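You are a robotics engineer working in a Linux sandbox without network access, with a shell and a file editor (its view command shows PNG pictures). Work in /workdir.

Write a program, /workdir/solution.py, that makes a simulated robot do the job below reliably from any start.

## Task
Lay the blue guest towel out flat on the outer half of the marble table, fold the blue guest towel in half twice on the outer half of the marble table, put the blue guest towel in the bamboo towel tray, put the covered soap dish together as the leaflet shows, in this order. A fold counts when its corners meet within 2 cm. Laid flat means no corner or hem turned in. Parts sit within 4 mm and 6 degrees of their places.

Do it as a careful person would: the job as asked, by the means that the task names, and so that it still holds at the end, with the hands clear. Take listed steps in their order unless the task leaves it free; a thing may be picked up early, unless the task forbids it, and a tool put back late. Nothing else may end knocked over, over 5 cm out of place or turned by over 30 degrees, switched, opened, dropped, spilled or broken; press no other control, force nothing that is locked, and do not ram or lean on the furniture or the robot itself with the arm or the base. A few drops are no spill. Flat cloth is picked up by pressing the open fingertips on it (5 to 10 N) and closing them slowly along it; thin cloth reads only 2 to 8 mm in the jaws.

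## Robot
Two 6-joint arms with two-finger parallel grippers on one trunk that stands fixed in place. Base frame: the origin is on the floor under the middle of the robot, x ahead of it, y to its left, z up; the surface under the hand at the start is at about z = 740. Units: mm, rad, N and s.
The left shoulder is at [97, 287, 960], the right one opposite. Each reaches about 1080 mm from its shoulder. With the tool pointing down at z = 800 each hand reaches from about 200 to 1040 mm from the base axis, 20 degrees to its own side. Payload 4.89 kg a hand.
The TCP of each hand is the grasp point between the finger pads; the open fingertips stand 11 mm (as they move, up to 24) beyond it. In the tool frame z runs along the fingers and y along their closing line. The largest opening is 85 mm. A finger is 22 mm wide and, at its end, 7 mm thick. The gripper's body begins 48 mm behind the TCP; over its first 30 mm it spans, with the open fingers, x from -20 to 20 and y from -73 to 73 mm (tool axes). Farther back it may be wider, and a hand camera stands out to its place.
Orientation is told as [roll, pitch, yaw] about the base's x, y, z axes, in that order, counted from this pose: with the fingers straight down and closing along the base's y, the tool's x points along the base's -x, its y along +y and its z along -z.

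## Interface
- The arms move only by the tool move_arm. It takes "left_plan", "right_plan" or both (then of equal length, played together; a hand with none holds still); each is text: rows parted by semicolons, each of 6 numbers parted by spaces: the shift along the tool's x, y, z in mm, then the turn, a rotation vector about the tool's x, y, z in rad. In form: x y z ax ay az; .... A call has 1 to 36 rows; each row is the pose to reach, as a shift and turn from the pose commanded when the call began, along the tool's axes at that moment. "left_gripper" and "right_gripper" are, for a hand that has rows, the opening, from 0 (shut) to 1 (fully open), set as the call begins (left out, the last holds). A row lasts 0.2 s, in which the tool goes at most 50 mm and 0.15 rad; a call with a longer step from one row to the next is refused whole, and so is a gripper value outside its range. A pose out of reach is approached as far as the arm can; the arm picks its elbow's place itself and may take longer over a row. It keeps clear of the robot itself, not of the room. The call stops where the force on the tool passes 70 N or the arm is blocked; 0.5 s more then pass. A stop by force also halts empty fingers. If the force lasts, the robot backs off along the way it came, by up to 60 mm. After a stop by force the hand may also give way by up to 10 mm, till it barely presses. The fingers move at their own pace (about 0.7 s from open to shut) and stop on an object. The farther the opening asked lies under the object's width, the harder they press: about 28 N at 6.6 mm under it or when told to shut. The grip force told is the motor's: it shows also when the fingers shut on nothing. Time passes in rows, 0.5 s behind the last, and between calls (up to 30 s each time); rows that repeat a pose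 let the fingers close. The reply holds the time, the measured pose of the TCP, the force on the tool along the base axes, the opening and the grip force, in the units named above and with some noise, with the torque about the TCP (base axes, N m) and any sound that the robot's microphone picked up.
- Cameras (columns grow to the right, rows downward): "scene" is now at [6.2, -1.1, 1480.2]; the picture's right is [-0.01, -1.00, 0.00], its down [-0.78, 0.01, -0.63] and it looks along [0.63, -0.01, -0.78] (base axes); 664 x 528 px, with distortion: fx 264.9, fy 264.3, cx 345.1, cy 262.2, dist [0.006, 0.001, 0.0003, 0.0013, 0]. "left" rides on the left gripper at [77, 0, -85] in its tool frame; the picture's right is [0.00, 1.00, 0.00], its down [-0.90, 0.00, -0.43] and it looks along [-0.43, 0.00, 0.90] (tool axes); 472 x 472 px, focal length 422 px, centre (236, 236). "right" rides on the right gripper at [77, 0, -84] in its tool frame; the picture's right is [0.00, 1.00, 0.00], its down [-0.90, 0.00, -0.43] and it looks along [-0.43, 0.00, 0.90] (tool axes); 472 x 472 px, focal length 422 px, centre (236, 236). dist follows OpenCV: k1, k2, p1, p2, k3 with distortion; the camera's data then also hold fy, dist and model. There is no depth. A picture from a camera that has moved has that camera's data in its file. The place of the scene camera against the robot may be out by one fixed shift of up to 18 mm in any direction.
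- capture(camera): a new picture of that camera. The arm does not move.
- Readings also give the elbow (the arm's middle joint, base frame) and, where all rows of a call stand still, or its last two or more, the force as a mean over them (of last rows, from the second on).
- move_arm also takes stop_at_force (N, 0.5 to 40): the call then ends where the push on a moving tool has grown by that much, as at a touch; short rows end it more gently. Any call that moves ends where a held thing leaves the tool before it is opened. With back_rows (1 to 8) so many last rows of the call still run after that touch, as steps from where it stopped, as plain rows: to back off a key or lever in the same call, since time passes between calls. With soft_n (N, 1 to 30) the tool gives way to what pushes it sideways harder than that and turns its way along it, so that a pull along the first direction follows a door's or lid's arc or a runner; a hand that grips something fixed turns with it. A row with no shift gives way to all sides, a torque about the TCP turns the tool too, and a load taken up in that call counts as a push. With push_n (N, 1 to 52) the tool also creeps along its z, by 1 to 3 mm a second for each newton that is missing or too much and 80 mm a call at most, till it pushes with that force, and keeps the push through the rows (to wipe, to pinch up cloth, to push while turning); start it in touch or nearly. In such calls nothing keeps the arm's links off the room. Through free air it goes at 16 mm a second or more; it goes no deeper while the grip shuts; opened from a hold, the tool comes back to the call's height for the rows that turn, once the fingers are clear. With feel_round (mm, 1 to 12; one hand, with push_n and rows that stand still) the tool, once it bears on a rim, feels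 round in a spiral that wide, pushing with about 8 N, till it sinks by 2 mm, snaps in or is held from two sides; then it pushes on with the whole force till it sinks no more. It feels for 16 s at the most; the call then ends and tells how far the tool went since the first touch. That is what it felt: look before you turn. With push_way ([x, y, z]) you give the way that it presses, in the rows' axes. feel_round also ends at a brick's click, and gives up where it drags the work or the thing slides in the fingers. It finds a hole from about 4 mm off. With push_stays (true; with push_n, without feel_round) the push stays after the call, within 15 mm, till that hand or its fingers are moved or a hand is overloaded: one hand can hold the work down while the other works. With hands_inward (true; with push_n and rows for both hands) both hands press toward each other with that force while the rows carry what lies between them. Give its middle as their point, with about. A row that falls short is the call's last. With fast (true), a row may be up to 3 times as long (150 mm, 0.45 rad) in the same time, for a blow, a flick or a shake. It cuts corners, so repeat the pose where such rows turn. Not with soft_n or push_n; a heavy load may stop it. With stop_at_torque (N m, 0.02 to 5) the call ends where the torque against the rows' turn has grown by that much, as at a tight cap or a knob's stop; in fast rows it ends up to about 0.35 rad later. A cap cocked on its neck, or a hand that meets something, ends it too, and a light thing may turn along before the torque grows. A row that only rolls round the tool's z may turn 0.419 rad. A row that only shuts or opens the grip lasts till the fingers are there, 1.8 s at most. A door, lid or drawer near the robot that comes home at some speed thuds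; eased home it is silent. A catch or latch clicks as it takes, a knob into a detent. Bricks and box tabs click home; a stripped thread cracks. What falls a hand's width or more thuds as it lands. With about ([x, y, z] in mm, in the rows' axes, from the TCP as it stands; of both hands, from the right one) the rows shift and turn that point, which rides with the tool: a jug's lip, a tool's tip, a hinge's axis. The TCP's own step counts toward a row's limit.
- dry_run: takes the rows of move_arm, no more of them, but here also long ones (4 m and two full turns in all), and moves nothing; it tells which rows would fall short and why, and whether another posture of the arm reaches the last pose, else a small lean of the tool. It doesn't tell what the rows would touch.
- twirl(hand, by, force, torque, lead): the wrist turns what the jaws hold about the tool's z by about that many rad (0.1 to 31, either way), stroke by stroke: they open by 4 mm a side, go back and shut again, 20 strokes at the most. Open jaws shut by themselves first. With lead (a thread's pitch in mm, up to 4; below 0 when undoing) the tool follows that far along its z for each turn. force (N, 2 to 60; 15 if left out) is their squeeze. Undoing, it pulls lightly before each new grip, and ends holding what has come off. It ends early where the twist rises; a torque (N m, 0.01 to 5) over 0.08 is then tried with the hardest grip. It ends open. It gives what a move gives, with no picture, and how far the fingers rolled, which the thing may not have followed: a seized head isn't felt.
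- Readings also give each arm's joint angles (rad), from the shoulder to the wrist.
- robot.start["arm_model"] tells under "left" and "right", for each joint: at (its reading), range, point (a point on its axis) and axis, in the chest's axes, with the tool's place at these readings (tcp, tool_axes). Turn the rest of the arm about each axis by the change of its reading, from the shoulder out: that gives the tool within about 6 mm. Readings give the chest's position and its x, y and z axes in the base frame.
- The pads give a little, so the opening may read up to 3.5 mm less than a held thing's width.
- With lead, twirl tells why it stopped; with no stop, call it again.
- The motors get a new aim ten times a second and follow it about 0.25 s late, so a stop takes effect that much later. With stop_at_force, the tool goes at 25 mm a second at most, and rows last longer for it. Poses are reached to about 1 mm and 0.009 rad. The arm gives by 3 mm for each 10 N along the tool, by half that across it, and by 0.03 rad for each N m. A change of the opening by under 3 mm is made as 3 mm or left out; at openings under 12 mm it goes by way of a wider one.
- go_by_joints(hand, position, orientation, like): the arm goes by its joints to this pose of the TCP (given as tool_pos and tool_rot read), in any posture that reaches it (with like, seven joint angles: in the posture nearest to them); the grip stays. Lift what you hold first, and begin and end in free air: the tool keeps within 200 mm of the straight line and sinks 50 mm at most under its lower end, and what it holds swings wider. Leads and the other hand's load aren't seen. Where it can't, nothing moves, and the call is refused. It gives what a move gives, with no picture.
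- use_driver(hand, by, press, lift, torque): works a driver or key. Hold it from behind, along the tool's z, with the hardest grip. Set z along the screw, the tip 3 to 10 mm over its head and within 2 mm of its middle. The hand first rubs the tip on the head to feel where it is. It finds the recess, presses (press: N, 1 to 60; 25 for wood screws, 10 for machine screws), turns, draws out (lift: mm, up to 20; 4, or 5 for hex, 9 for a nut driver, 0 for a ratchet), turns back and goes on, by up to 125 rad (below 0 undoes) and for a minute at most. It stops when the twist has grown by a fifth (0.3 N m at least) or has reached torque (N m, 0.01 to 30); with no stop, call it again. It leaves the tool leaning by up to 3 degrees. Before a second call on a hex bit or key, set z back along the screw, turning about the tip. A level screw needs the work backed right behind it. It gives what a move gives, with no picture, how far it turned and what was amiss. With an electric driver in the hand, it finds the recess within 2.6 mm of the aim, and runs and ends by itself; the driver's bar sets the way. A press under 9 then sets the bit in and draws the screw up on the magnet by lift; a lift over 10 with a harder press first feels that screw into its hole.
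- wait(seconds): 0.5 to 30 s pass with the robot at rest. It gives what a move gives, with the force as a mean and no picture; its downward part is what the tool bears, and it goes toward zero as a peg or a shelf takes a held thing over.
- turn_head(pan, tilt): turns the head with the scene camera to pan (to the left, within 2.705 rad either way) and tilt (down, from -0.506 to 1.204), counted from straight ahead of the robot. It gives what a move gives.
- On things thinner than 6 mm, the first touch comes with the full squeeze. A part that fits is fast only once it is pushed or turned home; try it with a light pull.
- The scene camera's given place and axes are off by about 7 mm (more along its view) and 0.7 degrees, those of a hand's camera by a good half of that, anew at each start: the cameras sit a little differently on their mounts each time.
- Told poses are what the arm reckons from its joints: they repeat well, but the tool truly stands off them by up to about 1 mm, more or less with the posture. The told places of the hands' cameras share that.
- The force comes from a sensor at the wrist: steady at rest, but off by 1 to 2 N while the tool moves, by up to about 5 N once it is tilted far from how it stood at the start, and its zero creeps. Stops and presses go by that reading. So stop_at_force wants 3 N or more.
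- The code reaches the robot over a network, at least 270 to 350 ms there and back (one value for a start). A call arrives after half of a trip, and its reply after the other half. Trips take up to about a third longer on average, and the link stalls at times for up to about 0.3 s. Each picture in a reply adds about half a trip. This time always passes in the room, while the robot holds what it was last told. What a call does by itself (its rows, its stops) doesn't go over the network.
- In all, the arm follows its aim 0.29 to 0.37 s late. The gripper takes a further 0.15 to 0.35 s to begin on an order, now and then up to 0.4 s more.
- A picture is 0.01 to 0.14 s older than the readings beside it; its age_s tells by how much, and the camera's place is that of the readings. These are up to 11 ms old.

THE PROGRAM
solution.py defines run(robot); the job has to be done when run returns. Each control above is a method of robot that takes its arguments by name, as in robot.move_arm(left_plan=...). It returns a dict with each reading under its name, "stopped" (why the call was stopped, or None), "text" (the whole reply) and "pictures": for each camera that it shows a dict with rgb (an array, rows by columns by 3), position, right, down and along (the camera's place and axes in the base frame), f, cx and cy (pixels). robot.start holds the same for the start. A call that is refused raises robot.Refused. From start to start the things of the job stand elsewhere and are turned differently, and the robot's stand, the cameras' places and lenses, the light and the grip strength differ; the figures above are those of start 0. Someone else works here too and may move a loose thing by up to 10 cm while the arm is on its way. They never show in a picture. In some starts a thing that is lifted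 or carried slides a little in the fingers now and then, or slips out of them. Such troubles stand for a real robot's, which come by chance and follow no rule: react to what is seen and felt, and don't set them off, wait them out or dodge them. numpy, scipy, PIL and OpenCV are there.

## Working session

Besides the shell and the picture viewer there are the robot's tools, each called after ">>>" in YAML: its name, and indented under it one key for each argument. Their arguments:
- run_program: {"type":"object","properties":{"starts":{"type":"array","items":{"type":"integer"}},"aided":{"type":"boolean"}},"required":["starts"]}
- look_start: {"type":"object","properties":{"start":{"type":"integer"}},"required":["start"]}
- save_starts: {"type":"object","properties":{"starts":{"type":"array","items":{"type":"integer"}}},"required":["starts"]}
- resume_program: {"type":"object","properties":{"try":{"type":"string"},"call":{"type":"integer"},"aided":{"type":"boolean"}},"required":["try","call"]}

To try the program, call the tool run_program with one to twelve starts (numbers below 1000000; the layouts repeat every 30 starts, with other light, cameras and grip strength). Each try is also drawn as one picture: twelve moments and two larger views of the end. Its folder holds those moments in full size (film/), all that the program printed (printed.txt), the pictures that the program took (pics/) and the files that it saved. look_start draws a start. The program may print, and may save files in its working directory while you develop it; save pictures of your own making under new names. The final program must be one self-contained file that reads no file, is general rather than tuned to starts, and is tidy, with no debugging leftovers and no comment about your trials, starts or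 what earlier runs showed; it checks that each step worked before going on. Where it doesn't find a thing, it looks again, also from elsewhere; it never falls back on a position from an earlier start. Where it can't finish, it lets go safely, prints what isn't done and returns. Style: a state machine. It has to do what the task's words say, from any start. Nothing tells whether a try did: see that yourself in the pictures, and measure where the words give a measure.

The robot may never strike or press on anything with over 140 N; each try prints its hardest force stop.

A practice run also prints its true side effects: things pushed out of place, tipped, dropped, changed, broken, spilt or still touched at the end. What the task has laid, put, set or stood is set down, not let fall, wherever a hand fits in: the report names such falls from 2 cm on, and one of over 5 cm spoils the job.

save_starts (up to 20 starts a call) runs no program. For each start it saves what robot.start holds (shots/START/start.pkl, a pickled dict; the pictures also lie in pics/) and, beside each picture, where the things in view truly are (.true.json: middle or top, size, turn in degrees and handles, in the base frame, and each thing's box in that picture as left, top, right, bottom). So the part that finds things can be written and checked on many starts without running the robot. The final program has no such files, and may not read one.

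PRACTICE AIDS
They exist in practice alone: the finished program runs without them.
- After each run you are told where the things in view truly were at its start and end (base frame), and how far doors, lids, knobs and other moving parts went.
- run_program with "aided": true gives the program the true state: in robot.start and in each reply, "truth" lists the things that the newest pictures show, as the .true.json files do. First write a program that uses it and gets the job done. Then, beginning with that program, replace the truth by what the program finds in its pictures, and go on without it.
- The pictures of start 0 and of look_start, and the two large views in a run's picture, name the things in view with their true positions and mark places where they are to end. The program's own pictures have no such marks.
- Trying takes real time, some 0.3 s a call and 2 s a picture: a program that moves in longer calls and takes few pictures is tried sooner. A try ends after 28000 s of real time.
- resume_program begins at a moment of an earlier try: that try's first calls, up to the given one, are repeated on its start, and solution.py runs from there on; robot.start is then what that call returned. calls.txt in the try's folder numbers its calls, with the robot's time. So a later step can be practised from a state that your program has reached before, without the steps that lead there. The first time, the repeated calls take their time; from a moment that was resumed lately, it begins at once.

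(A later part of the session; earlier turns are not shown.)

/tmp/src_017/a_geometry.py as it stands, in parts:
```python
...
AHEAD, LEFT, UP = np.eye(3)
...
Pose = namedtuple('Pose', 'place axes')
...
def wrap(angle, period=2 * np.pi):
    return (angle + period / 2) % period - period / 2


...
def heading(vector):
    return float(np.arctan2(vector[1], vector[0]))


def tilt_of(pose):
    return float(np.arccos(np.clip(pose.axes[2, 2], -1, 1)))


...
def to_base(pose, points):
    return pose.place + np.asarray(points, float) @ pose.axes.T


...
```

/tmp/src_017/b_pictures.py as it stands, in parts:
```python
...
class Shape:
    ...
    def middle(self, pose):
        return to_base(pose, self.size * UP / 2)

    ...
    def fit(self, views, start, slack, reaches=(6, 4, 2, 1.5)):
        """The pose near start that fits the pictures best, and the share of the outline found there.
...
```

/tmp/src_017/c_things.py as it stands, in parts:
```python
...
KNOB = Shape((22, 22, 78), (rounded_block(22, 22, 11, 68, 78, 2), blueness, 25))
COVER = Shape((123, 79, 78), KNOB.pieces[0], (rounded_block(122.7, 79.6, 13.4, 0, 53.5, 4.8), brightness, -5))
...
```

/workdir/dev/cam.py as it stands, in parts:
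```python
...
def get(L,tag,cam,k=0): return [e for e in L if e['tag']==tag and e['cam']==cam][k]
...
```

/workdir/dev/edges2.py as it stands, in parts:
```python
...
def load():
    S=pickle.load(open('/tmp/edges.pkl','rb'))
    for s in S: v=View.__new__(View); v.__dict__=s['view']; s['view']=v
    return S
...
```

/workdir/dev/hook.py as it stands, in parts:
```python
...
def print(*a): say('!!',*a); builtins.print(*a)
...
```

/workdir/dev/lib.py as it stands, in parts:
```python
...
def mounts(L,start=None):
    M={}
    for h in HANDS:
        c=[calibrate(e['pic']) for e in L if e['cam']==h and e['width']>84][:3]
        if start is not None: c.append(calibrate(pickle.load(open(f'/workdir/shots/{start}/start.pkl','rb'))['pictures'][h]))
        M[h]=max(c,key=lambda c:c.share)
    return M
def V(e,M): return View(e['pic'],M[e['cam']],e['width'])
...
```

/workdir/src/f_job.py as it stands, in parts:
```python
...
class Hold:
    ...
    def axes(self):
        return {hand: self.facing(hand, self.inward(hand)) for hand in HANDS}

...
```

```bash
cd /workdir && cat dev/hook.py dev/x9.py dev/ed.py dev/s.sh dev/r.sh; cat dev/f5.py; cat dev/lib.py; ls runs | tail -30; ls runs/021_start51 runs/021_start51/pics | head -80
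```

```text
# ---- development hook (not part of the final program)
import builtins, pickle, time, traceback
_log=open('log.txt','w'); LOG=[]; TRUTH={}
np.set_printoptions(precision=1,suppress=True,linewidth=220)
def say(*a): builtins.print(*a,file=_log,flush=True)
def print(*a): say('!!',*a); builtins.print(*a)
class Spy:
    def __init__(s,robot): s.r=robot; s.start=robot.start; s.last=dict(robot.start); s.state=''; s.n=0; s.job=None
    def __getattr__(s,k): return getattr(s.r,k)
    def move_arm(s,**a):
        o=s.r.move_arm(**a); s.last.update(o); s.n+=1
        hs=[h for h in HANDS if h+'_plan' in a]
        say('  %3d %5.1f'%(s.n,o['t']),'%2d'%(a[hs[0]+'_plan'].count(';')+1),' | '.join('%s %s F%s g%d w%.1f'%(h[0],np.array(o[h+'_tool_pos']),np.round(o[h+'_ft_force']).astype(int),o[h+'_gripper_force'],o[h+'_width']) for h in hs),
            ' '.join(k for k in a if not k.startswith(HANDS)),(o['stopped'] or '')[:110])
        return o
    def capture(s,camera):
        o=s.r.capture(camera=camera); s.n+=1
        LOG.append(dict(tag=s.state,cam=camera,pic=o['pictures'][camera],truth=o.get('truth'),width=s.last.get(camera+'_width'),n=s.n,t=s.last['t']))
        for t in o.get('truth') or []:
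            if t['name']=='blue guest towel':
                C=np.array(t['own_corners']).astype(int)
                if TRUTH.get('C')!=C.tolist(): say('      towel',C.tolist(),t['lies_open'])
                TRUTH['C']=C.tolist()
        return o
def spread(C): return max(distance(a[:2],b[:2]) for a in C for b in C)
def result(tag):
    if 'C' not in TRUTH: return
    C=np.array(TRUTH['C'])
    if tag=='flat':
        m=C.mean(0); k=lambda a,b:int(np.argmax((C-m)@(a,b,0))); TRUTH['k']=[k(-1,1),k(1,1),k(1,-1),k(-1,-1)]; return
    C=C[TRUTH['k']]
    if tag=='F1': say('RESULT F1 left',C[1]-C[0],'right',C[2]-C[3],'base',C[0],C[3])
    else: say('RESULT',tag,C[2]-C[3],C[1]-C[3],C[0]-C[3],'base',C[3],'spread %.0f'%spread(C))
def _note(self,*a):
    if a[0]=='look': self.arms.robot.capture('right'); result(a[1]); return
    say('    NOTE',*[round(x,1) if isinstance(x,float) else x for x in a])
Job.note=_note
Job0={}
def _wrap(name):
    f=Job0[name]=getattr(Job,name)
    def g(self):
        self.arms.robot.state=name; say(name,'(call %d)'%self.arms.robot.n)
        if name=='fold_lengthwise': result('flat')
        if name=='take_corners': say('    NOTE true',[int(min(distance(t.place[:2],c[:2]) for c in np.array(TRUTH['C']))) for t in self.hold.tips.values()] if 'C' in TRUTH else '')
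        out=f(self)
        if name=='find_surroundings': say('    front %.0f limit %.0f'%(self.front,self.limit))
        if name=='inspect_towel':
            K,fl=self.cloth.corners(); say('    whole',self.cloth.whole,'area %.3f flaw %.1f'%(self.cloth.area/448/298,fl),np.linalg.norm(K-np.roll(K,-1,0),axis=1) if fl<999 else '','fill %.2f'%(self.cloth.area/self.cloth.length/self.cloth.width),[(t.place,round(t.clutter,2)) for t in self.hold.tips.values()] if out==self.take_corners else '')
        if name=='check_strip': result('F1')
        if name=='fold_across': result('F2')
        if name in('slide_to_edge','stow'): result(name)
        if name in('fold_across','stow') and self.cloth: say('    stack %.1f %.1f'%(self.cloth.length,self.cloth.width),self.cloth.whole)
        return ROUTE(self,name,out)
    g.__name__=name; setattr(Job,name,g)
for _n in 'survey find_surroundings make_room return_tray inspect_towel take_corners lay_out lay_in_line find_stack shake_out fold_lengthwise check_strip fold_across check_stack slide_to_edge stow check_tray find_dish fetch_part look_for_part place_part check_part recover finish'.split():
    if hasattr(Job,_n): _wrap(_n)
_fit=Shape.fit
def _fit2(self,views,start,slack,*a):
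    p,q=_fit(self,views,start,slack,*a); import sys
    who=sys._getframe(1).f_code.co_name
    if who.startswith('<'): who=sys._getframe(2).f_code.co_name; who=sys._getframe(3).f_code.co_name if who=='best_fit' else who
    if who in('examine','place_part','check_part','find_dish','slide_tray'):
        nm=[k for k in('TRAY','DISH','GRID','SOAP','COVER') if globals()[k] is self][0]
        say('    fit',nm,self.middle(p),'yaw %.1f tilt %.1f q %.2f'%(np.degrees(heading(p.axes[:,0])),np.degrees(tilt_of(p)),q),'d',to_own(start,self.middle(p))-self.size*UP/2)
        tn={'DISH':'china soap dish','GRID':'bamboo drain grid','SOAP':'lavender guest soap','COVER':'china soap dish cover'}.get(nm)
        T=[t for t in LOG[-1]['truth'] or [] if t['name']==tn]
        if T: t=min(T,key=lambda t:distance(t['centre'],self.middle(p))); say('        true',t['centre'],t['yaw'],t['tilt'],'err',self.middle(p)-t['centre'])
        LOG[-1].setdefault('fits',[]).append((nm,tuple(start),tuple(p),q,len(views)))
    return p,q
Shape.fit=_fit2
_play=Arms.play
def _play2(self,paths,grip=None,**o):
    stop=_play(self,paths,grip,**o)
    if stop and 'short' in stop:
        for h,p in paths.items(): say('    SHORT',h,p[-1].place,self.tool(h).place,turn_between(self.tool(h).axes,p[-1].axes)*57.3,np.array(self.readings[h+'_joint angles'])*57.3)
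        say('    TEXT',self.readings['text'][:700].replace('\n',' / '))
    return stop
Arms.play=_play2
def ROUTE(job,name,out): return out
def SETUP(job,robot): pass
def run(robot):
    t0=time.time(); spy=Spy(robot); job=Job(spy); SETUP(job,robot)
    try: job.run()
    except Exception: say(traceback.format_exc()); builtins.print(traceback.format_exc()[-600:])
    finally: pickle.dump(LOG,open('log.pkl','wb')); say('wall %.0f'%(time.time()-t0))
def ROUTE(job,name,out):
    if name=='return_tray' and out==job.find_dish: job.look_at_stack(job.tray.place,TRAY_FLOOR); result('end')
    if name=='stow' and job.cloth: say('    in tray',to_own(job.tray,job.cloth.box.place))
    return out
def sub(path, old, new, count=1):
    s=open(path).read()
    assert s.count(old)>=1, (path, old[:60])
    if count==1: assert s.count(old)==1, (path, s.count(old), old[:60])
    open(path,'w').write(s.replace(old,new))
A,B,C,D,E,F=['/workdir/src/%s.py'%n for n in 'a_geometry b_pictures c_things d_towel e_arms f_job'.split()]
H='/workdir/dev/hook.py'
#!/bin/sh
# state sequence of a run, compact
for d in /workdir/runs/$1*; do echo "== $(basename $d) $(grep -m1 '^start' $d/log.txt | cut -d' ' -f3-): $(awk '/^ +[0-9]+ +[0-9.]+ /{t=$2} /^    whole/{printf "(%s)", $4} /NOTE true/{gsub(/ /,""); printf "%s", substr($0,9)} /NOTEhalf|NOTE half/{printf "(h%d)", $3} /NOTE pinched/{printf "(w%s)", $NF} /^!!/{printf " {%s}", substr($0,4,70)} /^Traceback/{printf " TRACEBACK"} /^FORCED/{printf " FORCED"} /^[a-z_]+ \(call/{printf " %s",$1} END{printf " t=%d", t}' $d/log.txt | sed 's/ survey find_surroundings//; s/ make_room/ m/g; s/inspect_towel/I/g; s/take_corners/T/g; s/lay_out/L/g; s/shake_out/SH/g; s/lay_in_line/LN/g; s/fold_lengthwise/F1/g; s/check_strip/c1/g; s/fold_across/F2/g; s/check_stack/c2/g;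 s/slide_to_edge/sl/g; s/return_tray/rt/g; s/find_dish/D/g; s/fetch_part/f/g; s/place_part/p/g; s/check_part/c/g; s/look_for_part/lk/g')"; done
#!/bin/sh
for d in /workdir/runs/$1*; do echo "== $(basename $d) $(grep -m1 '^start' $d/log.txt | cut -d' ' -f3-)"; grep -E "RESULT ($2)|SHORT|NOTE edge|Traceback|Error" $d/log.txt | sed 's/RESULT //; s/ \+/ /g; s/\[ /[/g' | cut -c1-150; done
import sys,re,glob,numpy as np
num=lambda s:[float(x) for x in re.findall(r'-?\d+\.?\d*',s)]
for run in sys.argv[1].split(','):
  for d in sorted(glob.glob(f'/workdir/runs/{run}_*')):
    T=open(d+'/log.txt').read()
    for m in re.finditer(r'RESULT stow([^\n]*)\n *stack ([^\n]*)',T):
        pre=T[:m.start()]
        g=lambda tag: np.reshape(num(pre.split('RESULT '+tag)[-1].split('\n')[0])[:9],(3,3))[:,:2].astype(int)
        try: a=g('F2'); s=g('slide_to_edge'); b=np.reshape(num(m.group(1))[:9],(3,3))[:,:2].astype(int)
        except Exception as e: continue
        lean=re.findall(r'NOTE lean ([\d.]+)',pre); w=re.findall(r'w([\d.]+)',pre.split('RESULT laid')[0 if 'RESULT laid' not in pre else -2])[-1]
        f=lambda A:' '.join('%3d %3d,'%tuple(r) for r in A)
        print('%-9s lean %s w%5s F2 %s slide %s d %s end %s sp %s %s'%(d.split('/')[-1].replace('_start',':'),lean[-1][:2] if lean else '--',w,f(a),f(s-a),f(b-s),f(b),m.group(1).split()[-1],m.group(2)[:11]))
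import sys,glob,pickle,time
sys.path.insert(0,'/workdir/dev')
for _f in sorted(glob.glob('/workdir/src/[a-e]_*.py')): exec(compile(open(_f).read(),_f,'exec'))
from cam import logs,get,thing,label,mont,save
np.set_printoptions(precision=2,suppress=True,linewidth=200)
def mounts(L,start=None):
    M={}
    for h in HANDS:
        c=[calibrate(e['pic']) for e in L if e['cam']==h and e['width']>84][:3]
        if start is not None: c.append(calibrate(pickle.load(open(f'/workdir/shots/{start}/start.pkl','rb'))['pictures'][h]))
        M[h]=max(c,key=lambda c:c.share)
    return M
def V(e,M): return View(e['pic'],M[e['cam']],e['width'])
def draw(view,items,k=2,crop=None):
    im=cv2.resize((255*(np.clip(view.rgb,0,255)/255)**.7).astype(np.uint8),None,fx=k,fy=k,interpolation=cv2.INTER_CUBIC)
    for shape,pose in items:
        for pts,px,n,ch,c in shape.outline(view,pose):
            for p in px: cv2.circle(im,tuple(np.rint((p+.5)*k-.5).astype(int)),0 if k<3 else 1,(255,0,0),-1)
    if crop:
        c=np.clip(((view.project(to_base(items[0][1],items[0][0].size*UP/2))+.5)*k).astype(int),crop//2,472*k-crop//2); im=im[c[1]-crop//2:c[1]+crop//2,c[0]-crop//2:c[0]+crop//2]
    return im
def show(ch): return np.clip(ch.rgb[::-1,::-1],0,255).astype(np.uint8).copy()
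def px(ch,p):
    c=(np.asarray(p)[:2]-ch.corner[:2])/ch.cell
    return int(round(ch.rgb.shape[1]-1-c[1])),int(round(ch.rgb.shape[0]-1-c[0]))
017_start26
017_start29
017_start3
017_start4
017_start7
018_start0
019_start11
019_start2
019_start5
019_start6
019_start8
019_start9
020_start11
020_start2
020_start5
020_start6
020_start8
020_start9
021_start31
021_start33
021_start34
021_start37
021_start42
021_start43
021_start44
021_start45
021_start46
021_start47
021_start49
021_start51
runs/021_start51:
calls.txt
film
film.png
log.pkl
log.txt
pics
printed.txt
solution.py

runs/021_start51/pics:
000_left.json
000_left.png
000_right.json
000_right.png
000_scene.json
000_scene.png
002_left.json
002_left.png
003_right.json
003_right.png
006_left.json
006_left.png
007_right.json
007_right.png
009_right.json
009_right.png
019_right.json
019_right.png
022_left.json
022_left.png
023_right.json
023_right.png
028_left.json
028_left.png
029_right.json
029_right.png
046_left.json
046_left.png
047_right.json
047_right.png
050_left.json
050_left.png
052_right.json
052_right.png
068_left.json
068_left.png
069_right.json
069_right.png
072_left.json
072_left.png
073_right.json
073_right.png
089_left.json
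089_left.png
090_right.json
090_right.png
093_left.json
093_left.png
094_right.json
094_right.png
101_left.json
101_left.png
102_right.json
102_right.png
104_left.json
104_left.png
105_right.json
105_right.png
111_left.json
111_left.png
112_right.json
112_right.png
122_left.json
122_left.png
124_left.json
124_left.png
133_right.json
133_right.png
135_left.json
```

```bash
cd /workdir/dev && python3 -c "
import pickle
L=pickle.load(open('../runs/021_start51/log.pkl','rb'))
for e in L[::-1]:
    T=[t for t in e['truth'] or [] if 'towel' in t['name']]
    if T:
        print(e['tag'],e['n']); 
        for t in e['truth']: print(t)
        break
"; cat f6.py | head -40; python3 f5.py 015,017,019,020,021; cat ../runs/021_start51/printed.txt
```

```text
find_dish 393
{'name': 'blue guest towel', 'centre': [555.0, -192.0, 757.0], 'corners': [[476.0, -298.0, 761.0], [617.0, -305.0, 749.0], [640.0, -86.0, 760.0], [494.0, -79.0, 749.0]], 'top_z': 776.0, 'own_corners': [[478.0, -298.0, 755.0], [476.0, -287.0, 749.0], [479.0, -284.0, 771.0], [476.0, -298.0, 761.0]], 'lies_open': 0.26}
{'name': 'tray', 'top': [547.0, -179.0, 746.0], 'size': [288.0, 208.0], 'yaw': -90.0}
{'name': 'bamboo drain grid', 'centre': [616.0, 559.0, 767.0], 'size': [100.0, 56.0, 22.0], 'yaw': -91.0, 'tilt': 0, 'foot_top_z': [756.0, 778.0]}
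{'name': 'lavender guest soap', 'centre': [617.0, 583.0, 789.0], 'size': [46.0, 34.0, 22.0], 'yaw': -1.0, 'tilt': 0, 'foot_top_z': [778.0, 800.0]}
{'name': 'lavender guest soap', 'centre': [617.0, 536.0, 789.0], 'size': [46.0, 34.0, 22.0], 'yaw': -1.0, 'tilt': 0, 'foot_top_z': [778.0, 800.0]}
{'name': 'china soap dish cover', 'centre': [628.0, 552.0, 805.0], 'size': [123.0, 79.0, 78.0], 'yaw': 88.0, 'tilt': 11, 'foot_top_z': [755.0, 856.0]}
{'name': 'china soap dish', 'centre': [616.0, 559.0, 758.0], 'size': [130.0, 86.0, 20.0], 'yaw': -91.0, 'tilt': 0, 'foot_top_z': [748.0, 768.0]}
{'name': 'soap board', 'centre': [608.0, 555.0, 744.0], 'size': [190.0, 340.0, 8.0], 'yaw': -90.0, 'tilt': 0, 'foot_top_z': [740.0, 748.0]}
{'name': 'soap dish leaflet', 'centre': [918.0, 308.0, 873.0], 'size': [420.0, 193.0, 265.0], 'yaw': -97.0, 'tilt': 0, 'foot_top_z': [740.0, 1005.0]}
{'name': 'bamboo towel tray', 'centre': [547.0, -179.0, 754.0], 'size': [300.0, 220.0, 28.0], 'yaw': -90.0, 'tilt': 0, 'foot_top_z': [740.0, 768.0]}
import sys,re,glob,numpy as np
num=lambda s:[float(x) for x in re.findall(r'-?\d+\.?\d*',s)]
R=[]
for run in sys.argv[1].split(','):
  for d in sorted(glob.glob(f'/workdir/runs/{run}_*')):
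    T=open(d+'/log.txt').read()
    for m in re.finditer(r'RESULT F2([^\n]*)',T):
        pre=T[:m.start()]
        try:
            li,ui,t,base=np.reshape(num(m.group(1))[:12],(4,3)); f1=np.reshape(num(pre.split('RESULT F1')[-1].split('\n')[0]),(4,3))
            L=num(re.findall(r'NOTE left strip (.*)',pre)[-1]); Q=num(re.findall(r'NOTE right strip (.*)',pre)[-1]); end=num(re.findall(r'NOTE end (.*)',pre)[-1]); S1=num(re.findall(r'NOTE \w+ S1 (.*)',pre)[-1])
            st=num(re.search(r'stack (.*)',T[m.end():]).group(1))
        except Exception as e: continue
        aside=-4 if run>='019' else 0
        R.append((f1[0][0],f1[1][0],L[-1],Q[-1],L[0]-f1[2][0],Q[0]-f1[3][0],L[-2],li[0],ui[0]+aside,t[0]+aside,end[0]-base[0]+aside,base[0]-f1[3][0],st[1],d.split('/')[-1].replace('_start',':')))
R.sort()
print('F1L F1R  wL  wR  cL cR flaw| li ui t (aside 0) tip base | stackw')
for r in R: print('%4.0f %3.0f %5.1f %5.1f %3.0f %3.0f %3.0f | %3.0f %3.0f %3.0f %3.0f %3.0f | %.1f %s'%r)
A=np.array([r[:-1] for r in R]); y=(A[:,8]+A[:,9]-A[:,7])/2
for X in (np.c_[np.ones(len(A)),A[:,2]-A[:,3]],np.c_[np.ones(len(A)),A[:,2]-146,A[:,3]-146],np.c_[np.ones(len(A)),A[:,2]-146]):
    c=np.linalg.lstsq(X,y,rcond=None)[0]; print(c.round(2),y.std().round(1),(y-X@c).std().round(1))
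015:1     lean -- w 10.5 F2  -8  -8,  -9 -10,  -7   6, slide   0   0,  -2   0,  -3   0, d   4   4,   7   6,   8   6, end  -4  -4,  -4  -4,  -2  12, sp 16 228.0 150.2
015:12    lean -- w 10.1 F2  -6  -7,  -5  -9,  -2   6, slide  -1   0,  -2   0,  -5   1, d   5   5,   9   6,   7   6, end  -2  -2,   2  -3,   0  13, sp 16 227.6 149.4
015:13    lean -- w  9.9 F2  -9  -9, -10 -16,  -9  -1, slide   0   0,  -2   0,  -3   1, d   7   1,  12   3,   9   3, end  -2  -8,   0 -13,  -3   3, sp 16 230.9 149.6
015:16    lean -- w  8.4 F2 -11  -6, -13  -9,  -8   9, slide   0   0,  -1   0,  -2   0, d   9   5,  11   7,   8   6, end  -2  -1,  -3  -2,  -2  15, sp 17 229.4 149.5
015:25    lean -- w 10.0 F2  -5  -7, -10 -21,  -9  -5, slide   0  -1,  -1   0,  -3   0, d   5   3,   9   4,   7   5, end   0  -5,  -2 -17,  -5   0, sp 17 235.0 151.7
015:4     lean -- w  9.1 F2 -10 -11,  -7 -14,  -7   2, slide   1  -1,   0  -1,  -2   0, d   5   2,   7   6,   5   4, end  -4 -10,   0  -9,  -4   6, sp 16 228.7 151.2
017:0     lean 48 w  9.7 F2  -1  -9,   1 -23,   0 -12, slide  -6   0,  -7   1, -10   0, d   6  -4,   5  -1,   3  -1, end  -1 -13,  -1 -23,  -7 -13, sp 23 235.0 151.3
017:10    lean 48 w  8.1 F2   1 -11,  -1 -32,   8 -25, slide  -2  -1,  -1  -1,  -7  -1, d   2   0,   0   8,   2   5, end   1 -12,  -2 -25,   3 -21, sp 25 236.9 151.1
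017:20    lean 48 w 10.6 F2  -2 -10,  -5 -11,  -1   4, slide  -2   0,  -3   0,  -7   0, d   2  -1,   4  -2,   1   0, end  -2 -11,  -4 -13,  -7   4, sp 17 231.8 151.8
017:23    lean 65 w  7.5 F2   2 -16,   3 -43,   4 -31, slide -23   2, -23   2, -30   2, d  18  -3,  15   3,  14   4, end  -3 -17,  -5 -38, -12 -25, sp 38 231.1 158.1
017:24    lean 48 w 10.3 F2   3  -7,   7 -15,  -2  -4, slide  -6  -1,  -4   0,  -6  -1, d   6  -1,  11  -4,  12  -4, end   3  -9,  14 -19,   4  -9, sp 24 224.1 155.8
017:25    lean 57 w  7.6 F2  -2 -16, -12 -36,  -3 -32, slide  -2   0,   1   0,  -7   1, d -23 -125, -28 -119, -27 -118, end -27 -141, -39 -155, -37 -149, sp 160 242.0 161.9
017:26    lean 48 w  8.4 F2  -7  -5, -11 -10,  -2   6, slide   0   0,  -1  -1,  -2   0, d   4  -3,   2   1,  -1  -2, end  -3  -8, -10 -10,  -5   4, sp 15 231.8 150.2
017:29    lean 43 w  7.1 F2  -1 -14,  -3 -42,   1 -19, slide  -4   0,  -3   2,  -8   0, d  -1   0, -10   0,  -8  -3, end  -6 -14, -16 -40, -15 -22, sp 43 243.5 152.1
017:4     lean 65 w 10.5 F2  -4 -10,  -1 -15,  -1   0, slide  -4  -1,  -7   0, -10  -1, d   8   3,  11   5,   9  10, end   0  -8,   3 -10,  -2   9, sp 20 230.4 149.2
019:11    lean 48 w 10.4 F2  -3  -8, -11  -1,  -8   8, slide  -1   0,  -1  -1,  -5  -1, d   1   0,   0   3,   0   4, end  -3  -8, -12   1, -13  11, sp 21 222.9 155.8
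019:6     lean 48 w  9.6 F2  -3 -11,  -5  -7,   3   3, slide  -4   0,  -4   0, -11   1, d  -3  -7,  -6  -8, -10  -6, end -10 -18, -15 -15, -18  -2, sp 21 229.0 150.0
020:11    lean 48 w 10.7 F2  -4 -10,  -5  -4,   1   8, slide  -2   0,  -3   0,  -6   0, d   6  -3,  10  -8,   6  -6, end   0 -13,   2 -12,   1   2, sp 15 222.2 153.5
020:11    lean 48 w 11.5 F2  -1  -2,   2   1,   3  11, slide  -1   0,  -5  -2,  -8  -1, d   2 -13,  14 -12,  13 -12, end   0 -15,  11 -13,   8  -2, sp 17 228.9 153.4
020:2     lean 48 w 10.8 F2   2  -9,   1  -2,   6   5, slide  -8  -1, -11  -1, -19  -1, d   8  -8,  12 -12,  19 -10, end   2 -18,   2 -15,   6  -6, sp 18 222.2 153.4
020:5     lean 48 w  9.6 F2   2 -13,   7 -10,   9  -2, slide  -2  -1,  -4  -1,  -7   0, d   2   2,   3  -2,   5 -10, end   2 -12,   6 -13,   7 -12, sp 14 218.2 151.6
020:6     lean 48 w 10.0 F2  -6  -9,  -8  -4,   3   5, slide  -7  -1,  -7  -1, -10  -1, d  13   2,  13  -1,  11   2, end   0  -8,  -2  -6,   4   6, sp 15 228.0 151.4
021:31    lean 48 w 85.3 F2  -2 -13,   2 -15,   5  -1, slide  -6  -1,  -9   0, -12   0, d   4  -6,   4  -6,   5  -5, end  -4 -20,  -3 -21,  -2  -6, sp 21 230.6 149.9
021:33    lean 48 w 84.7 F2   1 -13,   1 -15,  13   1, slide   0  -1,  -2  -1,  -8  -2, d   3  -2,   6  -4,   6  -4, end   4 -16,   5 -20,  11  -5, sp 21 233.3 148.7
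021:34    lean 48 w 85.3 F2  -1  -2,  12  -2,   5  14, slide  -6   0,  -7  -1,  -9  -1, d   6 -10,   8 -12,   7 -11, end  -1 -12,  13 -15,   3   2, sp 20 223.0 154.8
021:37    lean 48 w 84.8 F2   2 -12,   6 -10,  13  19, slide -10   0, -11  -1, -16  -9, d  10   3,  11   2,  14   0, end   2  -9,   6  -9,  11  10, sp 21 228.9 150.9
021:42    lean 48 w 85.0 F2  -1 -12,  -9  -9,  -2   4, slide  -4   1,  -4   1,  -6   0, d   5  -1,   5  -3,   4   0, end   0 -12,  -8 -11,  -4   4, sp 16 228.6 155.4
021:43    lean 48 w 85.1 F2  -2 -12,  -8 -13,  -9   2, slide  -3  -1,  -3  -1,  -6  -2, d   2   4,   2   4,  -1   6, end  -3  -9,  -9 -10, -16   6, sp 20 232.4 152.9
021:44    lean 48 w 85.1 F2   1 -13,   1 -15,   4   1, slide -16   0, -18   0, -21   0, d  18 -13,  25 -17,  21 -17, end   3 -26,   8 -32,   4 -16, sp 33 219.0 158.0
021:44    lean 48 w 84.8 F2  -2 -11,   2 -13,   5   2, slide  -7  -1, -10   0, -13  -1, d   9   0,  12   0,  13   0, end   0 -12,   4 -13,   5   1, sp 14 228.5 149.5
021:45    lean 48 w 85.2 F2  -1 -13,   9 -16,   8  -5, slide  -7  -1,  -9  -1, -10  -1, d   6   0,   8   0,   5   1, end  -2 -14,   8 -17,   3  -5, sp 19 228.3 152.8
021:46    lean 48 w 85.2 F2  -4 -14,   3 -16,   6  -4, slide  -3   0,  -4  -1,  -7   0, d   9  -1,  15  -2,  11  -6, end   2 -15,  14 -19,  10 -10, sp 24 221.1 154.1
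021:47    lean 48 w 85.2 F2  -2 -14,   0 -11,   6  -4, slide  -5   0,  -7  -1, -11   0, d   4  -3,   7  -6,   7  -4, end  -3 -17,   0 -18,   2  -8, sp 18 229.4 151.5
021:49    lean 48 w 84.8 F2  -3 -12,  -2  -9,   7   3, slide  -6  -2,  -7  -2, -17  -1, d   8  -3,   7  -5,  13  -5, end  -1 -17,  -2 -16,   3  -3, sp 17 231.6 147.8
021:51    lean 48 w 85.2 F2   0 -14,  -1 -11,   7   0, slide -10   0, -10  -2, -15  -1, d  12   4,  12   3,  12   4, end   2 -10,   1 -10,   4   3, sp 13 230.4 149.1
Giving up: could not find the soap dish
Not done: put the soap dish together
```

```bash
cd /workdir && grep -n "def stow" -A48 runs/015_start1/solution.py; grep -n "def clamping" -A12 runs/015_start1/solution.py; grep -n "CLAMP\|OVERHANG" runs/015_start1/solution.py
```

```text
1290:    def stow(self):
1291-        """Clamp the four corners from above and below and lay the towel into the tray with a drag."""
1292-        self.attempt('put the towel in the tray', 4)
1293-        arms, v = self.arms, CLAMP
1294-        corner, upright = self.open_corner(), downward(-v['yaw'])
1295-        inward = upright[:, 1]
1296-        axes = lean(upright, -inward, v['lean'])
1297-        spot = np.array([self.front - 15, corner[1] + v['bite'], TABLE_Z])
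1298-
1299-        def lower_finger_at(shift, opening):
1300-            return Pose(spot + shift - axes @ (0, -opening / 2, fingertip(opening)), axes)
1301-
1302-        outside = -70 * inward
1303-        arms.move(Leg({'right': lower_finger_at(outside + 90 * UP, OPEN)}), grip={'right': OPEN})
1304-        arms.move(Leg({'right': lower_finger_at(outside - 38 * UP, OPEN)}, 30), Leg({'right': lower_finger_at(-38 * UP, OPEN)}, 15))
1305-        self.note('look', 'round')
1306-        arms.move(Leg({'right': lower_finger_at(-10 * UP, 48)}, 6), grip={'right': 48}, hold=1)
1307-        self.note('look', 'half')
1308-        arms.move(Leg({'right': lower_finger_at(5 * UP, 14)}, 4), grip={'right': 0}, hold=2)
1309-        self.note('look', 'clamped')
1310-        if arms.opening('right') < 3:
1311-            raise Trouble('could not take the towel')
1312-        along = self.tray.axes[:, 0] * np.sign(self.tray.axes[1, 0])
1313-        across = np.cross(along, UP)
1314-        way = -np.cos(v['drag']) * along - np.sin(v['drag']) * across
1315-        end = self.tray.place - (112 - v['bite'] + 8) * along - 60 * across
1316-        laying = downward(heading(across) - v['yaw'])
1317-        legs = dragging({'right': end}, {'right': laying}, way, 235, v['run'], TRAY_FLOOR, 20, 20)
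1318-        legs = [Leg({'right': reaching('right', to_base(leg.poses['right'], 24 * UP), lean(laying, -laying[:, 1], v['lay'] * share))}, leg.step)
1319-                for leg, share in zip(legs, (0, 0, 0, 0, 0.3, 0.7, 1, 1))]
1320-        arms.move(Leg({'right': shifted(arms.aim['right'], 60 * UP + 10 * AHEAD)}, 18),
1321-                  Leg({'right': reaching('right', spot + (80, 70, 285), laying)}, 30), legs[0], hold=3)
1322-        self.note('look', 'hanging')
1323-        arms.move(*legs[1:])
1324-        self.note('look', 'laid')
1325-        arms.release(['right'], 40)
1326-        self.look_at_stack(self.tray.place, TRAY_FLOOR)
1327-        return self.check_tray
1328-
1329-    def check_tray(self):
1330-        if not self.stack_is_neat():
1331-            raise Trouble('the towel came apart on its way to the tray')
1332-        if (abs(to_own(self.tray, self.cloth.outline)[:, :2]) > TRAY.size[:2] / 2).any():
1333-            raise Trouble('the towel hangs out of the tray')
1334-        self.done = 4
1335-        return self.return_tray
1336-
1337-    # ------------------------------------------------------------ the soap dish
1338-
843:OVERHANG = 30.0             # of the folded towel's corners over the table's edge, for a finger to get under them
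844:CLAMP = dict(lean=1.15, yaw=0.35, bite=32.0, drag=0.4, lay=0.7, run=35.0)
1281:        goal = np.array([self.front - OVERHANG, min(max(corner[1], roomy), self.limit - 255), 0])
1288:        return self.stow if abs(self.front - self.open_corner()[0] - OVERHANG) < 7 else self.slide_to_edge
1293:        arms, v = self.arms, CLAMP
```

```bash
cd /workdir/dev && cat t2.py; cat > t17.py <<'EOF'
from lib import *
import glob
rows=[]
for d in sorted(glob.glob('/workdir/runs/0[12]*_*')):
    try: L=pickle.load(open(d+'/log.pkl','rb'))
    except Exception: continue
    E=[e for e in L if e['tag']=='check_part' and any(f[0]=='COVER' for f in e.get('fits',[]))]
    if not E: continue
    M=mounts(L)
    for e in E:
        f=[f for f in e['fits'] if f[0]=='COVER'][0]; seat=Pose(*f[1]); v=V(e,M)
        t=[t for t in e['truth'] if t['name']=='china soap dish cover'][0]
        k,q=KNOB.fit([v],seat,(10,10,6,0.001,0.001,0.001))
        c,qc=COVER.fit([v],seat,(10,10,6,0.002,0.002,0.2))
        o=Pose(*f[2])
        print(d.split('/')[-1],'true-seat',np.array(t['centre'])-COVER.middle(seat),t['tilt'],'knob',k.place-seat.place,'%.2f'%q,'level',c.place-seat.place,'%.1f %.2f'%(np.degrees(wrap(heading(c.axes[:,0])-heading(seat.axes[:,0]))),qc),'old knob',to_base(o,73*UP)-to_base(seat,73*UP),'%.0f'%np.degrees(tilt_of(o)))
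EOF
python3 t17.py | sed 's/  */ /g'
```

```text
from lib import *
cases=[]
for d in sorted(glob.glob('/workdir/runs/017_*')+glob.glob('/workdir/runs/021_*')):
    L=pickle.load(open(d+'/log.pkl','rb')); M=mounts(L)
    for i,e in enumerate(L):
        for f in e.get('fits',[]):
            if f[0]=='COVER':
                t=[t for t in e['truth'] if t['name']=='china soap dish cover']
                if t: cases.append((d[-11:].split('/')[-1].replace('_start',':'),e['tag'],[V(x,M) for x in L[i+1-f[4]:i+1]],Pose(*f[1]),t[0]))
print(len(cases))
IN=(1, 5, 3, 0.08, 0.02, 0.06)
for w in (1,2,4,6):
    S=Shape(COVER.size,*[COVER.pieces[0]]*w,COVER.pieces[1]); R={}
    for n,tag,vs,st,t in cases:
        p,q=S.fit(vs,st,{'check_part':(10,10,2,.04,.04,.2),'place_part':IN,'fetch_part':LYING}[tag],(9,6,4,2,1.5) if tag=='fetch_part' else (6,4,2,1.5))
        R.setdefault(tag+str(len(vs)),[]).append((abs(np.degrees(tilt_of(p))-t['tilt']),distance(S.middle(p),t['centre']),q))
    for k,v in R.items(): v=np.array(v); print(w,k,len(v),'tilt err',np.sort(v[:,0])[-5:].round(1),'pos',np.sort(v[:,1])[-5:].round(1),'q',np.sort(v[:,2])[:3].round(2))
016_start0 true-seat [ 1.25 -0.54 2.04] 0 knob [-1.3 -0.33 5.01] 0.62 level [ 0.1 -0.42 1.53] 0.2 0.82 old knob [ 0.03 -0.25 1.52] 0
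016_start26 true-seat [-1. -0.38 1.77] 0 knob [-1.09 -0.07 4.73] 0.08 level [ 0.3 -0.46 1.66] -0.0 0.72 old knob [ 0.1 -0.03 1.65] 1
016_start28 true-seat [1.18 1.3 0.66] 0 knob [-0.79 0.94 3.16] 0.20 level [0.02 1.06 1.05] -0.2 0.71 old knob [0. 0.89 1.1 ] 0
016_start29 true-seat [-0.18 0.46 1.72] 0 knob [-0.11 -0.27 4.46] 0.63 level [ 1.07 -0.48 1.58] -0.3 0.90 old knob [ 0.81 -0.13 1.61] 0
016_start4 true-seat [ 0.92 -0.1 2.7 ] 0 knob [-0.64 -0.26 4.65] 0.51 level [ 0.65 -0.23 1.66] -0.3 0.84 old knob [ 0.43 -0.27 1.67] 0
016_start8 true-seat [-1.77 2.63 1.94] 0 knob [-3.1 0.82 6.98] 0.00 level [-1.06 0.43 1.58] -0.4 0.68 old knob [-1.02 0.85 1.52] 1
017_start0 true-seat [ 1.33 -0.44 1.97] 0 knob [-0.73 -0.51 4.89] 0.54 level [ 0.46 -0.59 1.67] 0.1 0.87 old knob [ 0.3 -0.41 1.71] 0
017_start10 true-seat [-0.71 0.67 1.58] 0 knob [-0.83 1.04 3.45] 0.66 level [-0. 0.99 1.82] -0.1 0.87 old knob [3.03 1.14 3.38] 7
017_start10 true-seat [ 0.29 -0.33 1.58] 0 knob [-0.95 0.16 3.48] 0.64 level [-0.07 0.14 1.72] -0.1 0.87 old knob [-0.46 0.21 1.83] 0
017_start20 true-seat [0.88 1.71 1.65] 0 knob [0.17 0.78 3. ] 0.20 level [0.66 0.73 1.6 ] -0.2 0.75 old knob [0.67 0.67 2.17] 0
017_start23 true-seat [-0.55 -0.29 1.77] 0 knob [-0.07 0.33 1.87] 0.49 level [0.14 0.27 1.69] -0.1 0.80 old knob [0.04 0.34 1.73] 0
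017_start24 true-seat [-0.01 1.59 1.72] 0 knob [-1.57 0.27 4.4 ] 0.32 level [-2.21 0.44 2.79] 1.3 0.56 old knob [2.53 0.5 3.05] 6
017_start24 true-seat [-0.01 -0.41 1.72] 0 knob [-1.94 -0.91 4.27] 0.18 level [-2.22 -1.07 2.53] 0.1 0.63 old knob [ 1.54 -1.69 2.34] 5
017_start25 true-seat [1.15 0.21 1.22] 0 knob [-0.49 0.01 4.07] 0.54 level [ 0.51 -0.27 1.6 ] -0.2 0.86 old knob [ 0.39 -0.05 1.58] 0
017_start26 true-seat [-6.35 2.22 2.03] 0 knob [-5.08 2.23 2.68] 0.00 level [-5.23 2.09 2.32] 1.0 0.75 old knob [-4.79 1.71 2.23] 1
017_start26 true-seat [-3.35 2.22 2.03] 0 knob [-2.37 2.49 2.52] 0.00 level [-1.86 2.29 1.55] -0.3 0.74 old knob [-2.38 2.47 1.62] 0
017_start29 true-seat [-0.05 0.92 1.75] 0 knob [0.2 0.25 3.96] 0.63 level [1.09 0.18 1.75] -0.4 0.88 old knob [1.16 0.15 1.77] 0
017_start4 true-seat [ 0.83 -0.51 2.71] 0 knob [-0.68 -0.75 4.22] 0.49 level [ 0.5 -0.92 1.53] -0.2 0.84 old knob [ 0.33 -0.85 1.56] 0
021_start31 true-seat [ 0.07 -0.1 1.84] 0 knob [-4.54 0.04 11.73] 0.37 level [-0.32 -0.12 1.62] 0.0 0.76 old knob [-0.06 -0.28 1.7 ] 1
021_start34 true-seat [-0.76 0.09 1.76] 0 knob [-1.69 0.12 3.95] 0.04 level [-0.54 -0.17 1.39] -0.3 0.71 old knob [-0.93 0.09 1.55] 0
021_start37 true-seat [1.15 0.73 1.97] 0 knob [-2.7 -0.07 9.91] 0.57 level [0.8 0.12 2.06] 0.0 0.80 old knob [ 0.79 -0.3 2.23] 0
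021_start42 true-seat [-0.77 -0.02 1.41] 0 knob [-2.52 0.47 5.71] 0.21 level [-0.64 0.48 1.26] -0.2 0.76 old knob [-0.78 0.41 1.36] 0
021_start43 true-seat [-0.32 -0.23 2.06] 0 knob [-0.56 -0.16 1.12] 0.02 level [-0.75 -0.15 0.88] 0.4 0.70 old knob [-0.91 -0.14 1.87] 0
021_start44 true-seat [0.29 0.88 2.04] 0 knob [-1.59 0.44 2.6 ] 0.08 level [-1.91 0.67 1.6 ] 0.8 0.60 old knob [-0.77 -0.18 1.8 ] 2
021_start45 true-seat [-0.4 0.59 1.47] 0 knob [-0.29 0.37 5.67] 0.57 level [1.63 0.49 1.64] -0.2 0.85 old knob [0.99 0.39 1.8 ] 1
021_start46 true-seat [-0.14 0.83 2.48] 0 knob [-1.04 0.15 2.36] 0.23 level [-0.77 0.3 1.32] -0.1 0.77 old knob [-0.78 0.05 1.3 ] 0
021_start47 true-seat [-0.02 0.08 2.57] 0 knob [-0.74 0.42 5.43] 0.67 level [1.01 0.29 2.08] 0.3 0.89 old knob [0.64 0.26 2.12] 0
021_start49 true-seat [ 0.58 -0.18 1.73] 0 knob [-1.1 -0.2 2.52] 0.02 level [-0.69 -0.1 1.11] -0.0 0.73 old knob [-0.67 -0.42 1.03] 0
021_start51 true-seat [-0.5 0.51 1.32] 0 knob [0.66 0.7 1.82] 0.00 level [-1.09 0.9 1.78] 1.9 0.55 old knob [4.13 1.5 3.3 ] 8
```

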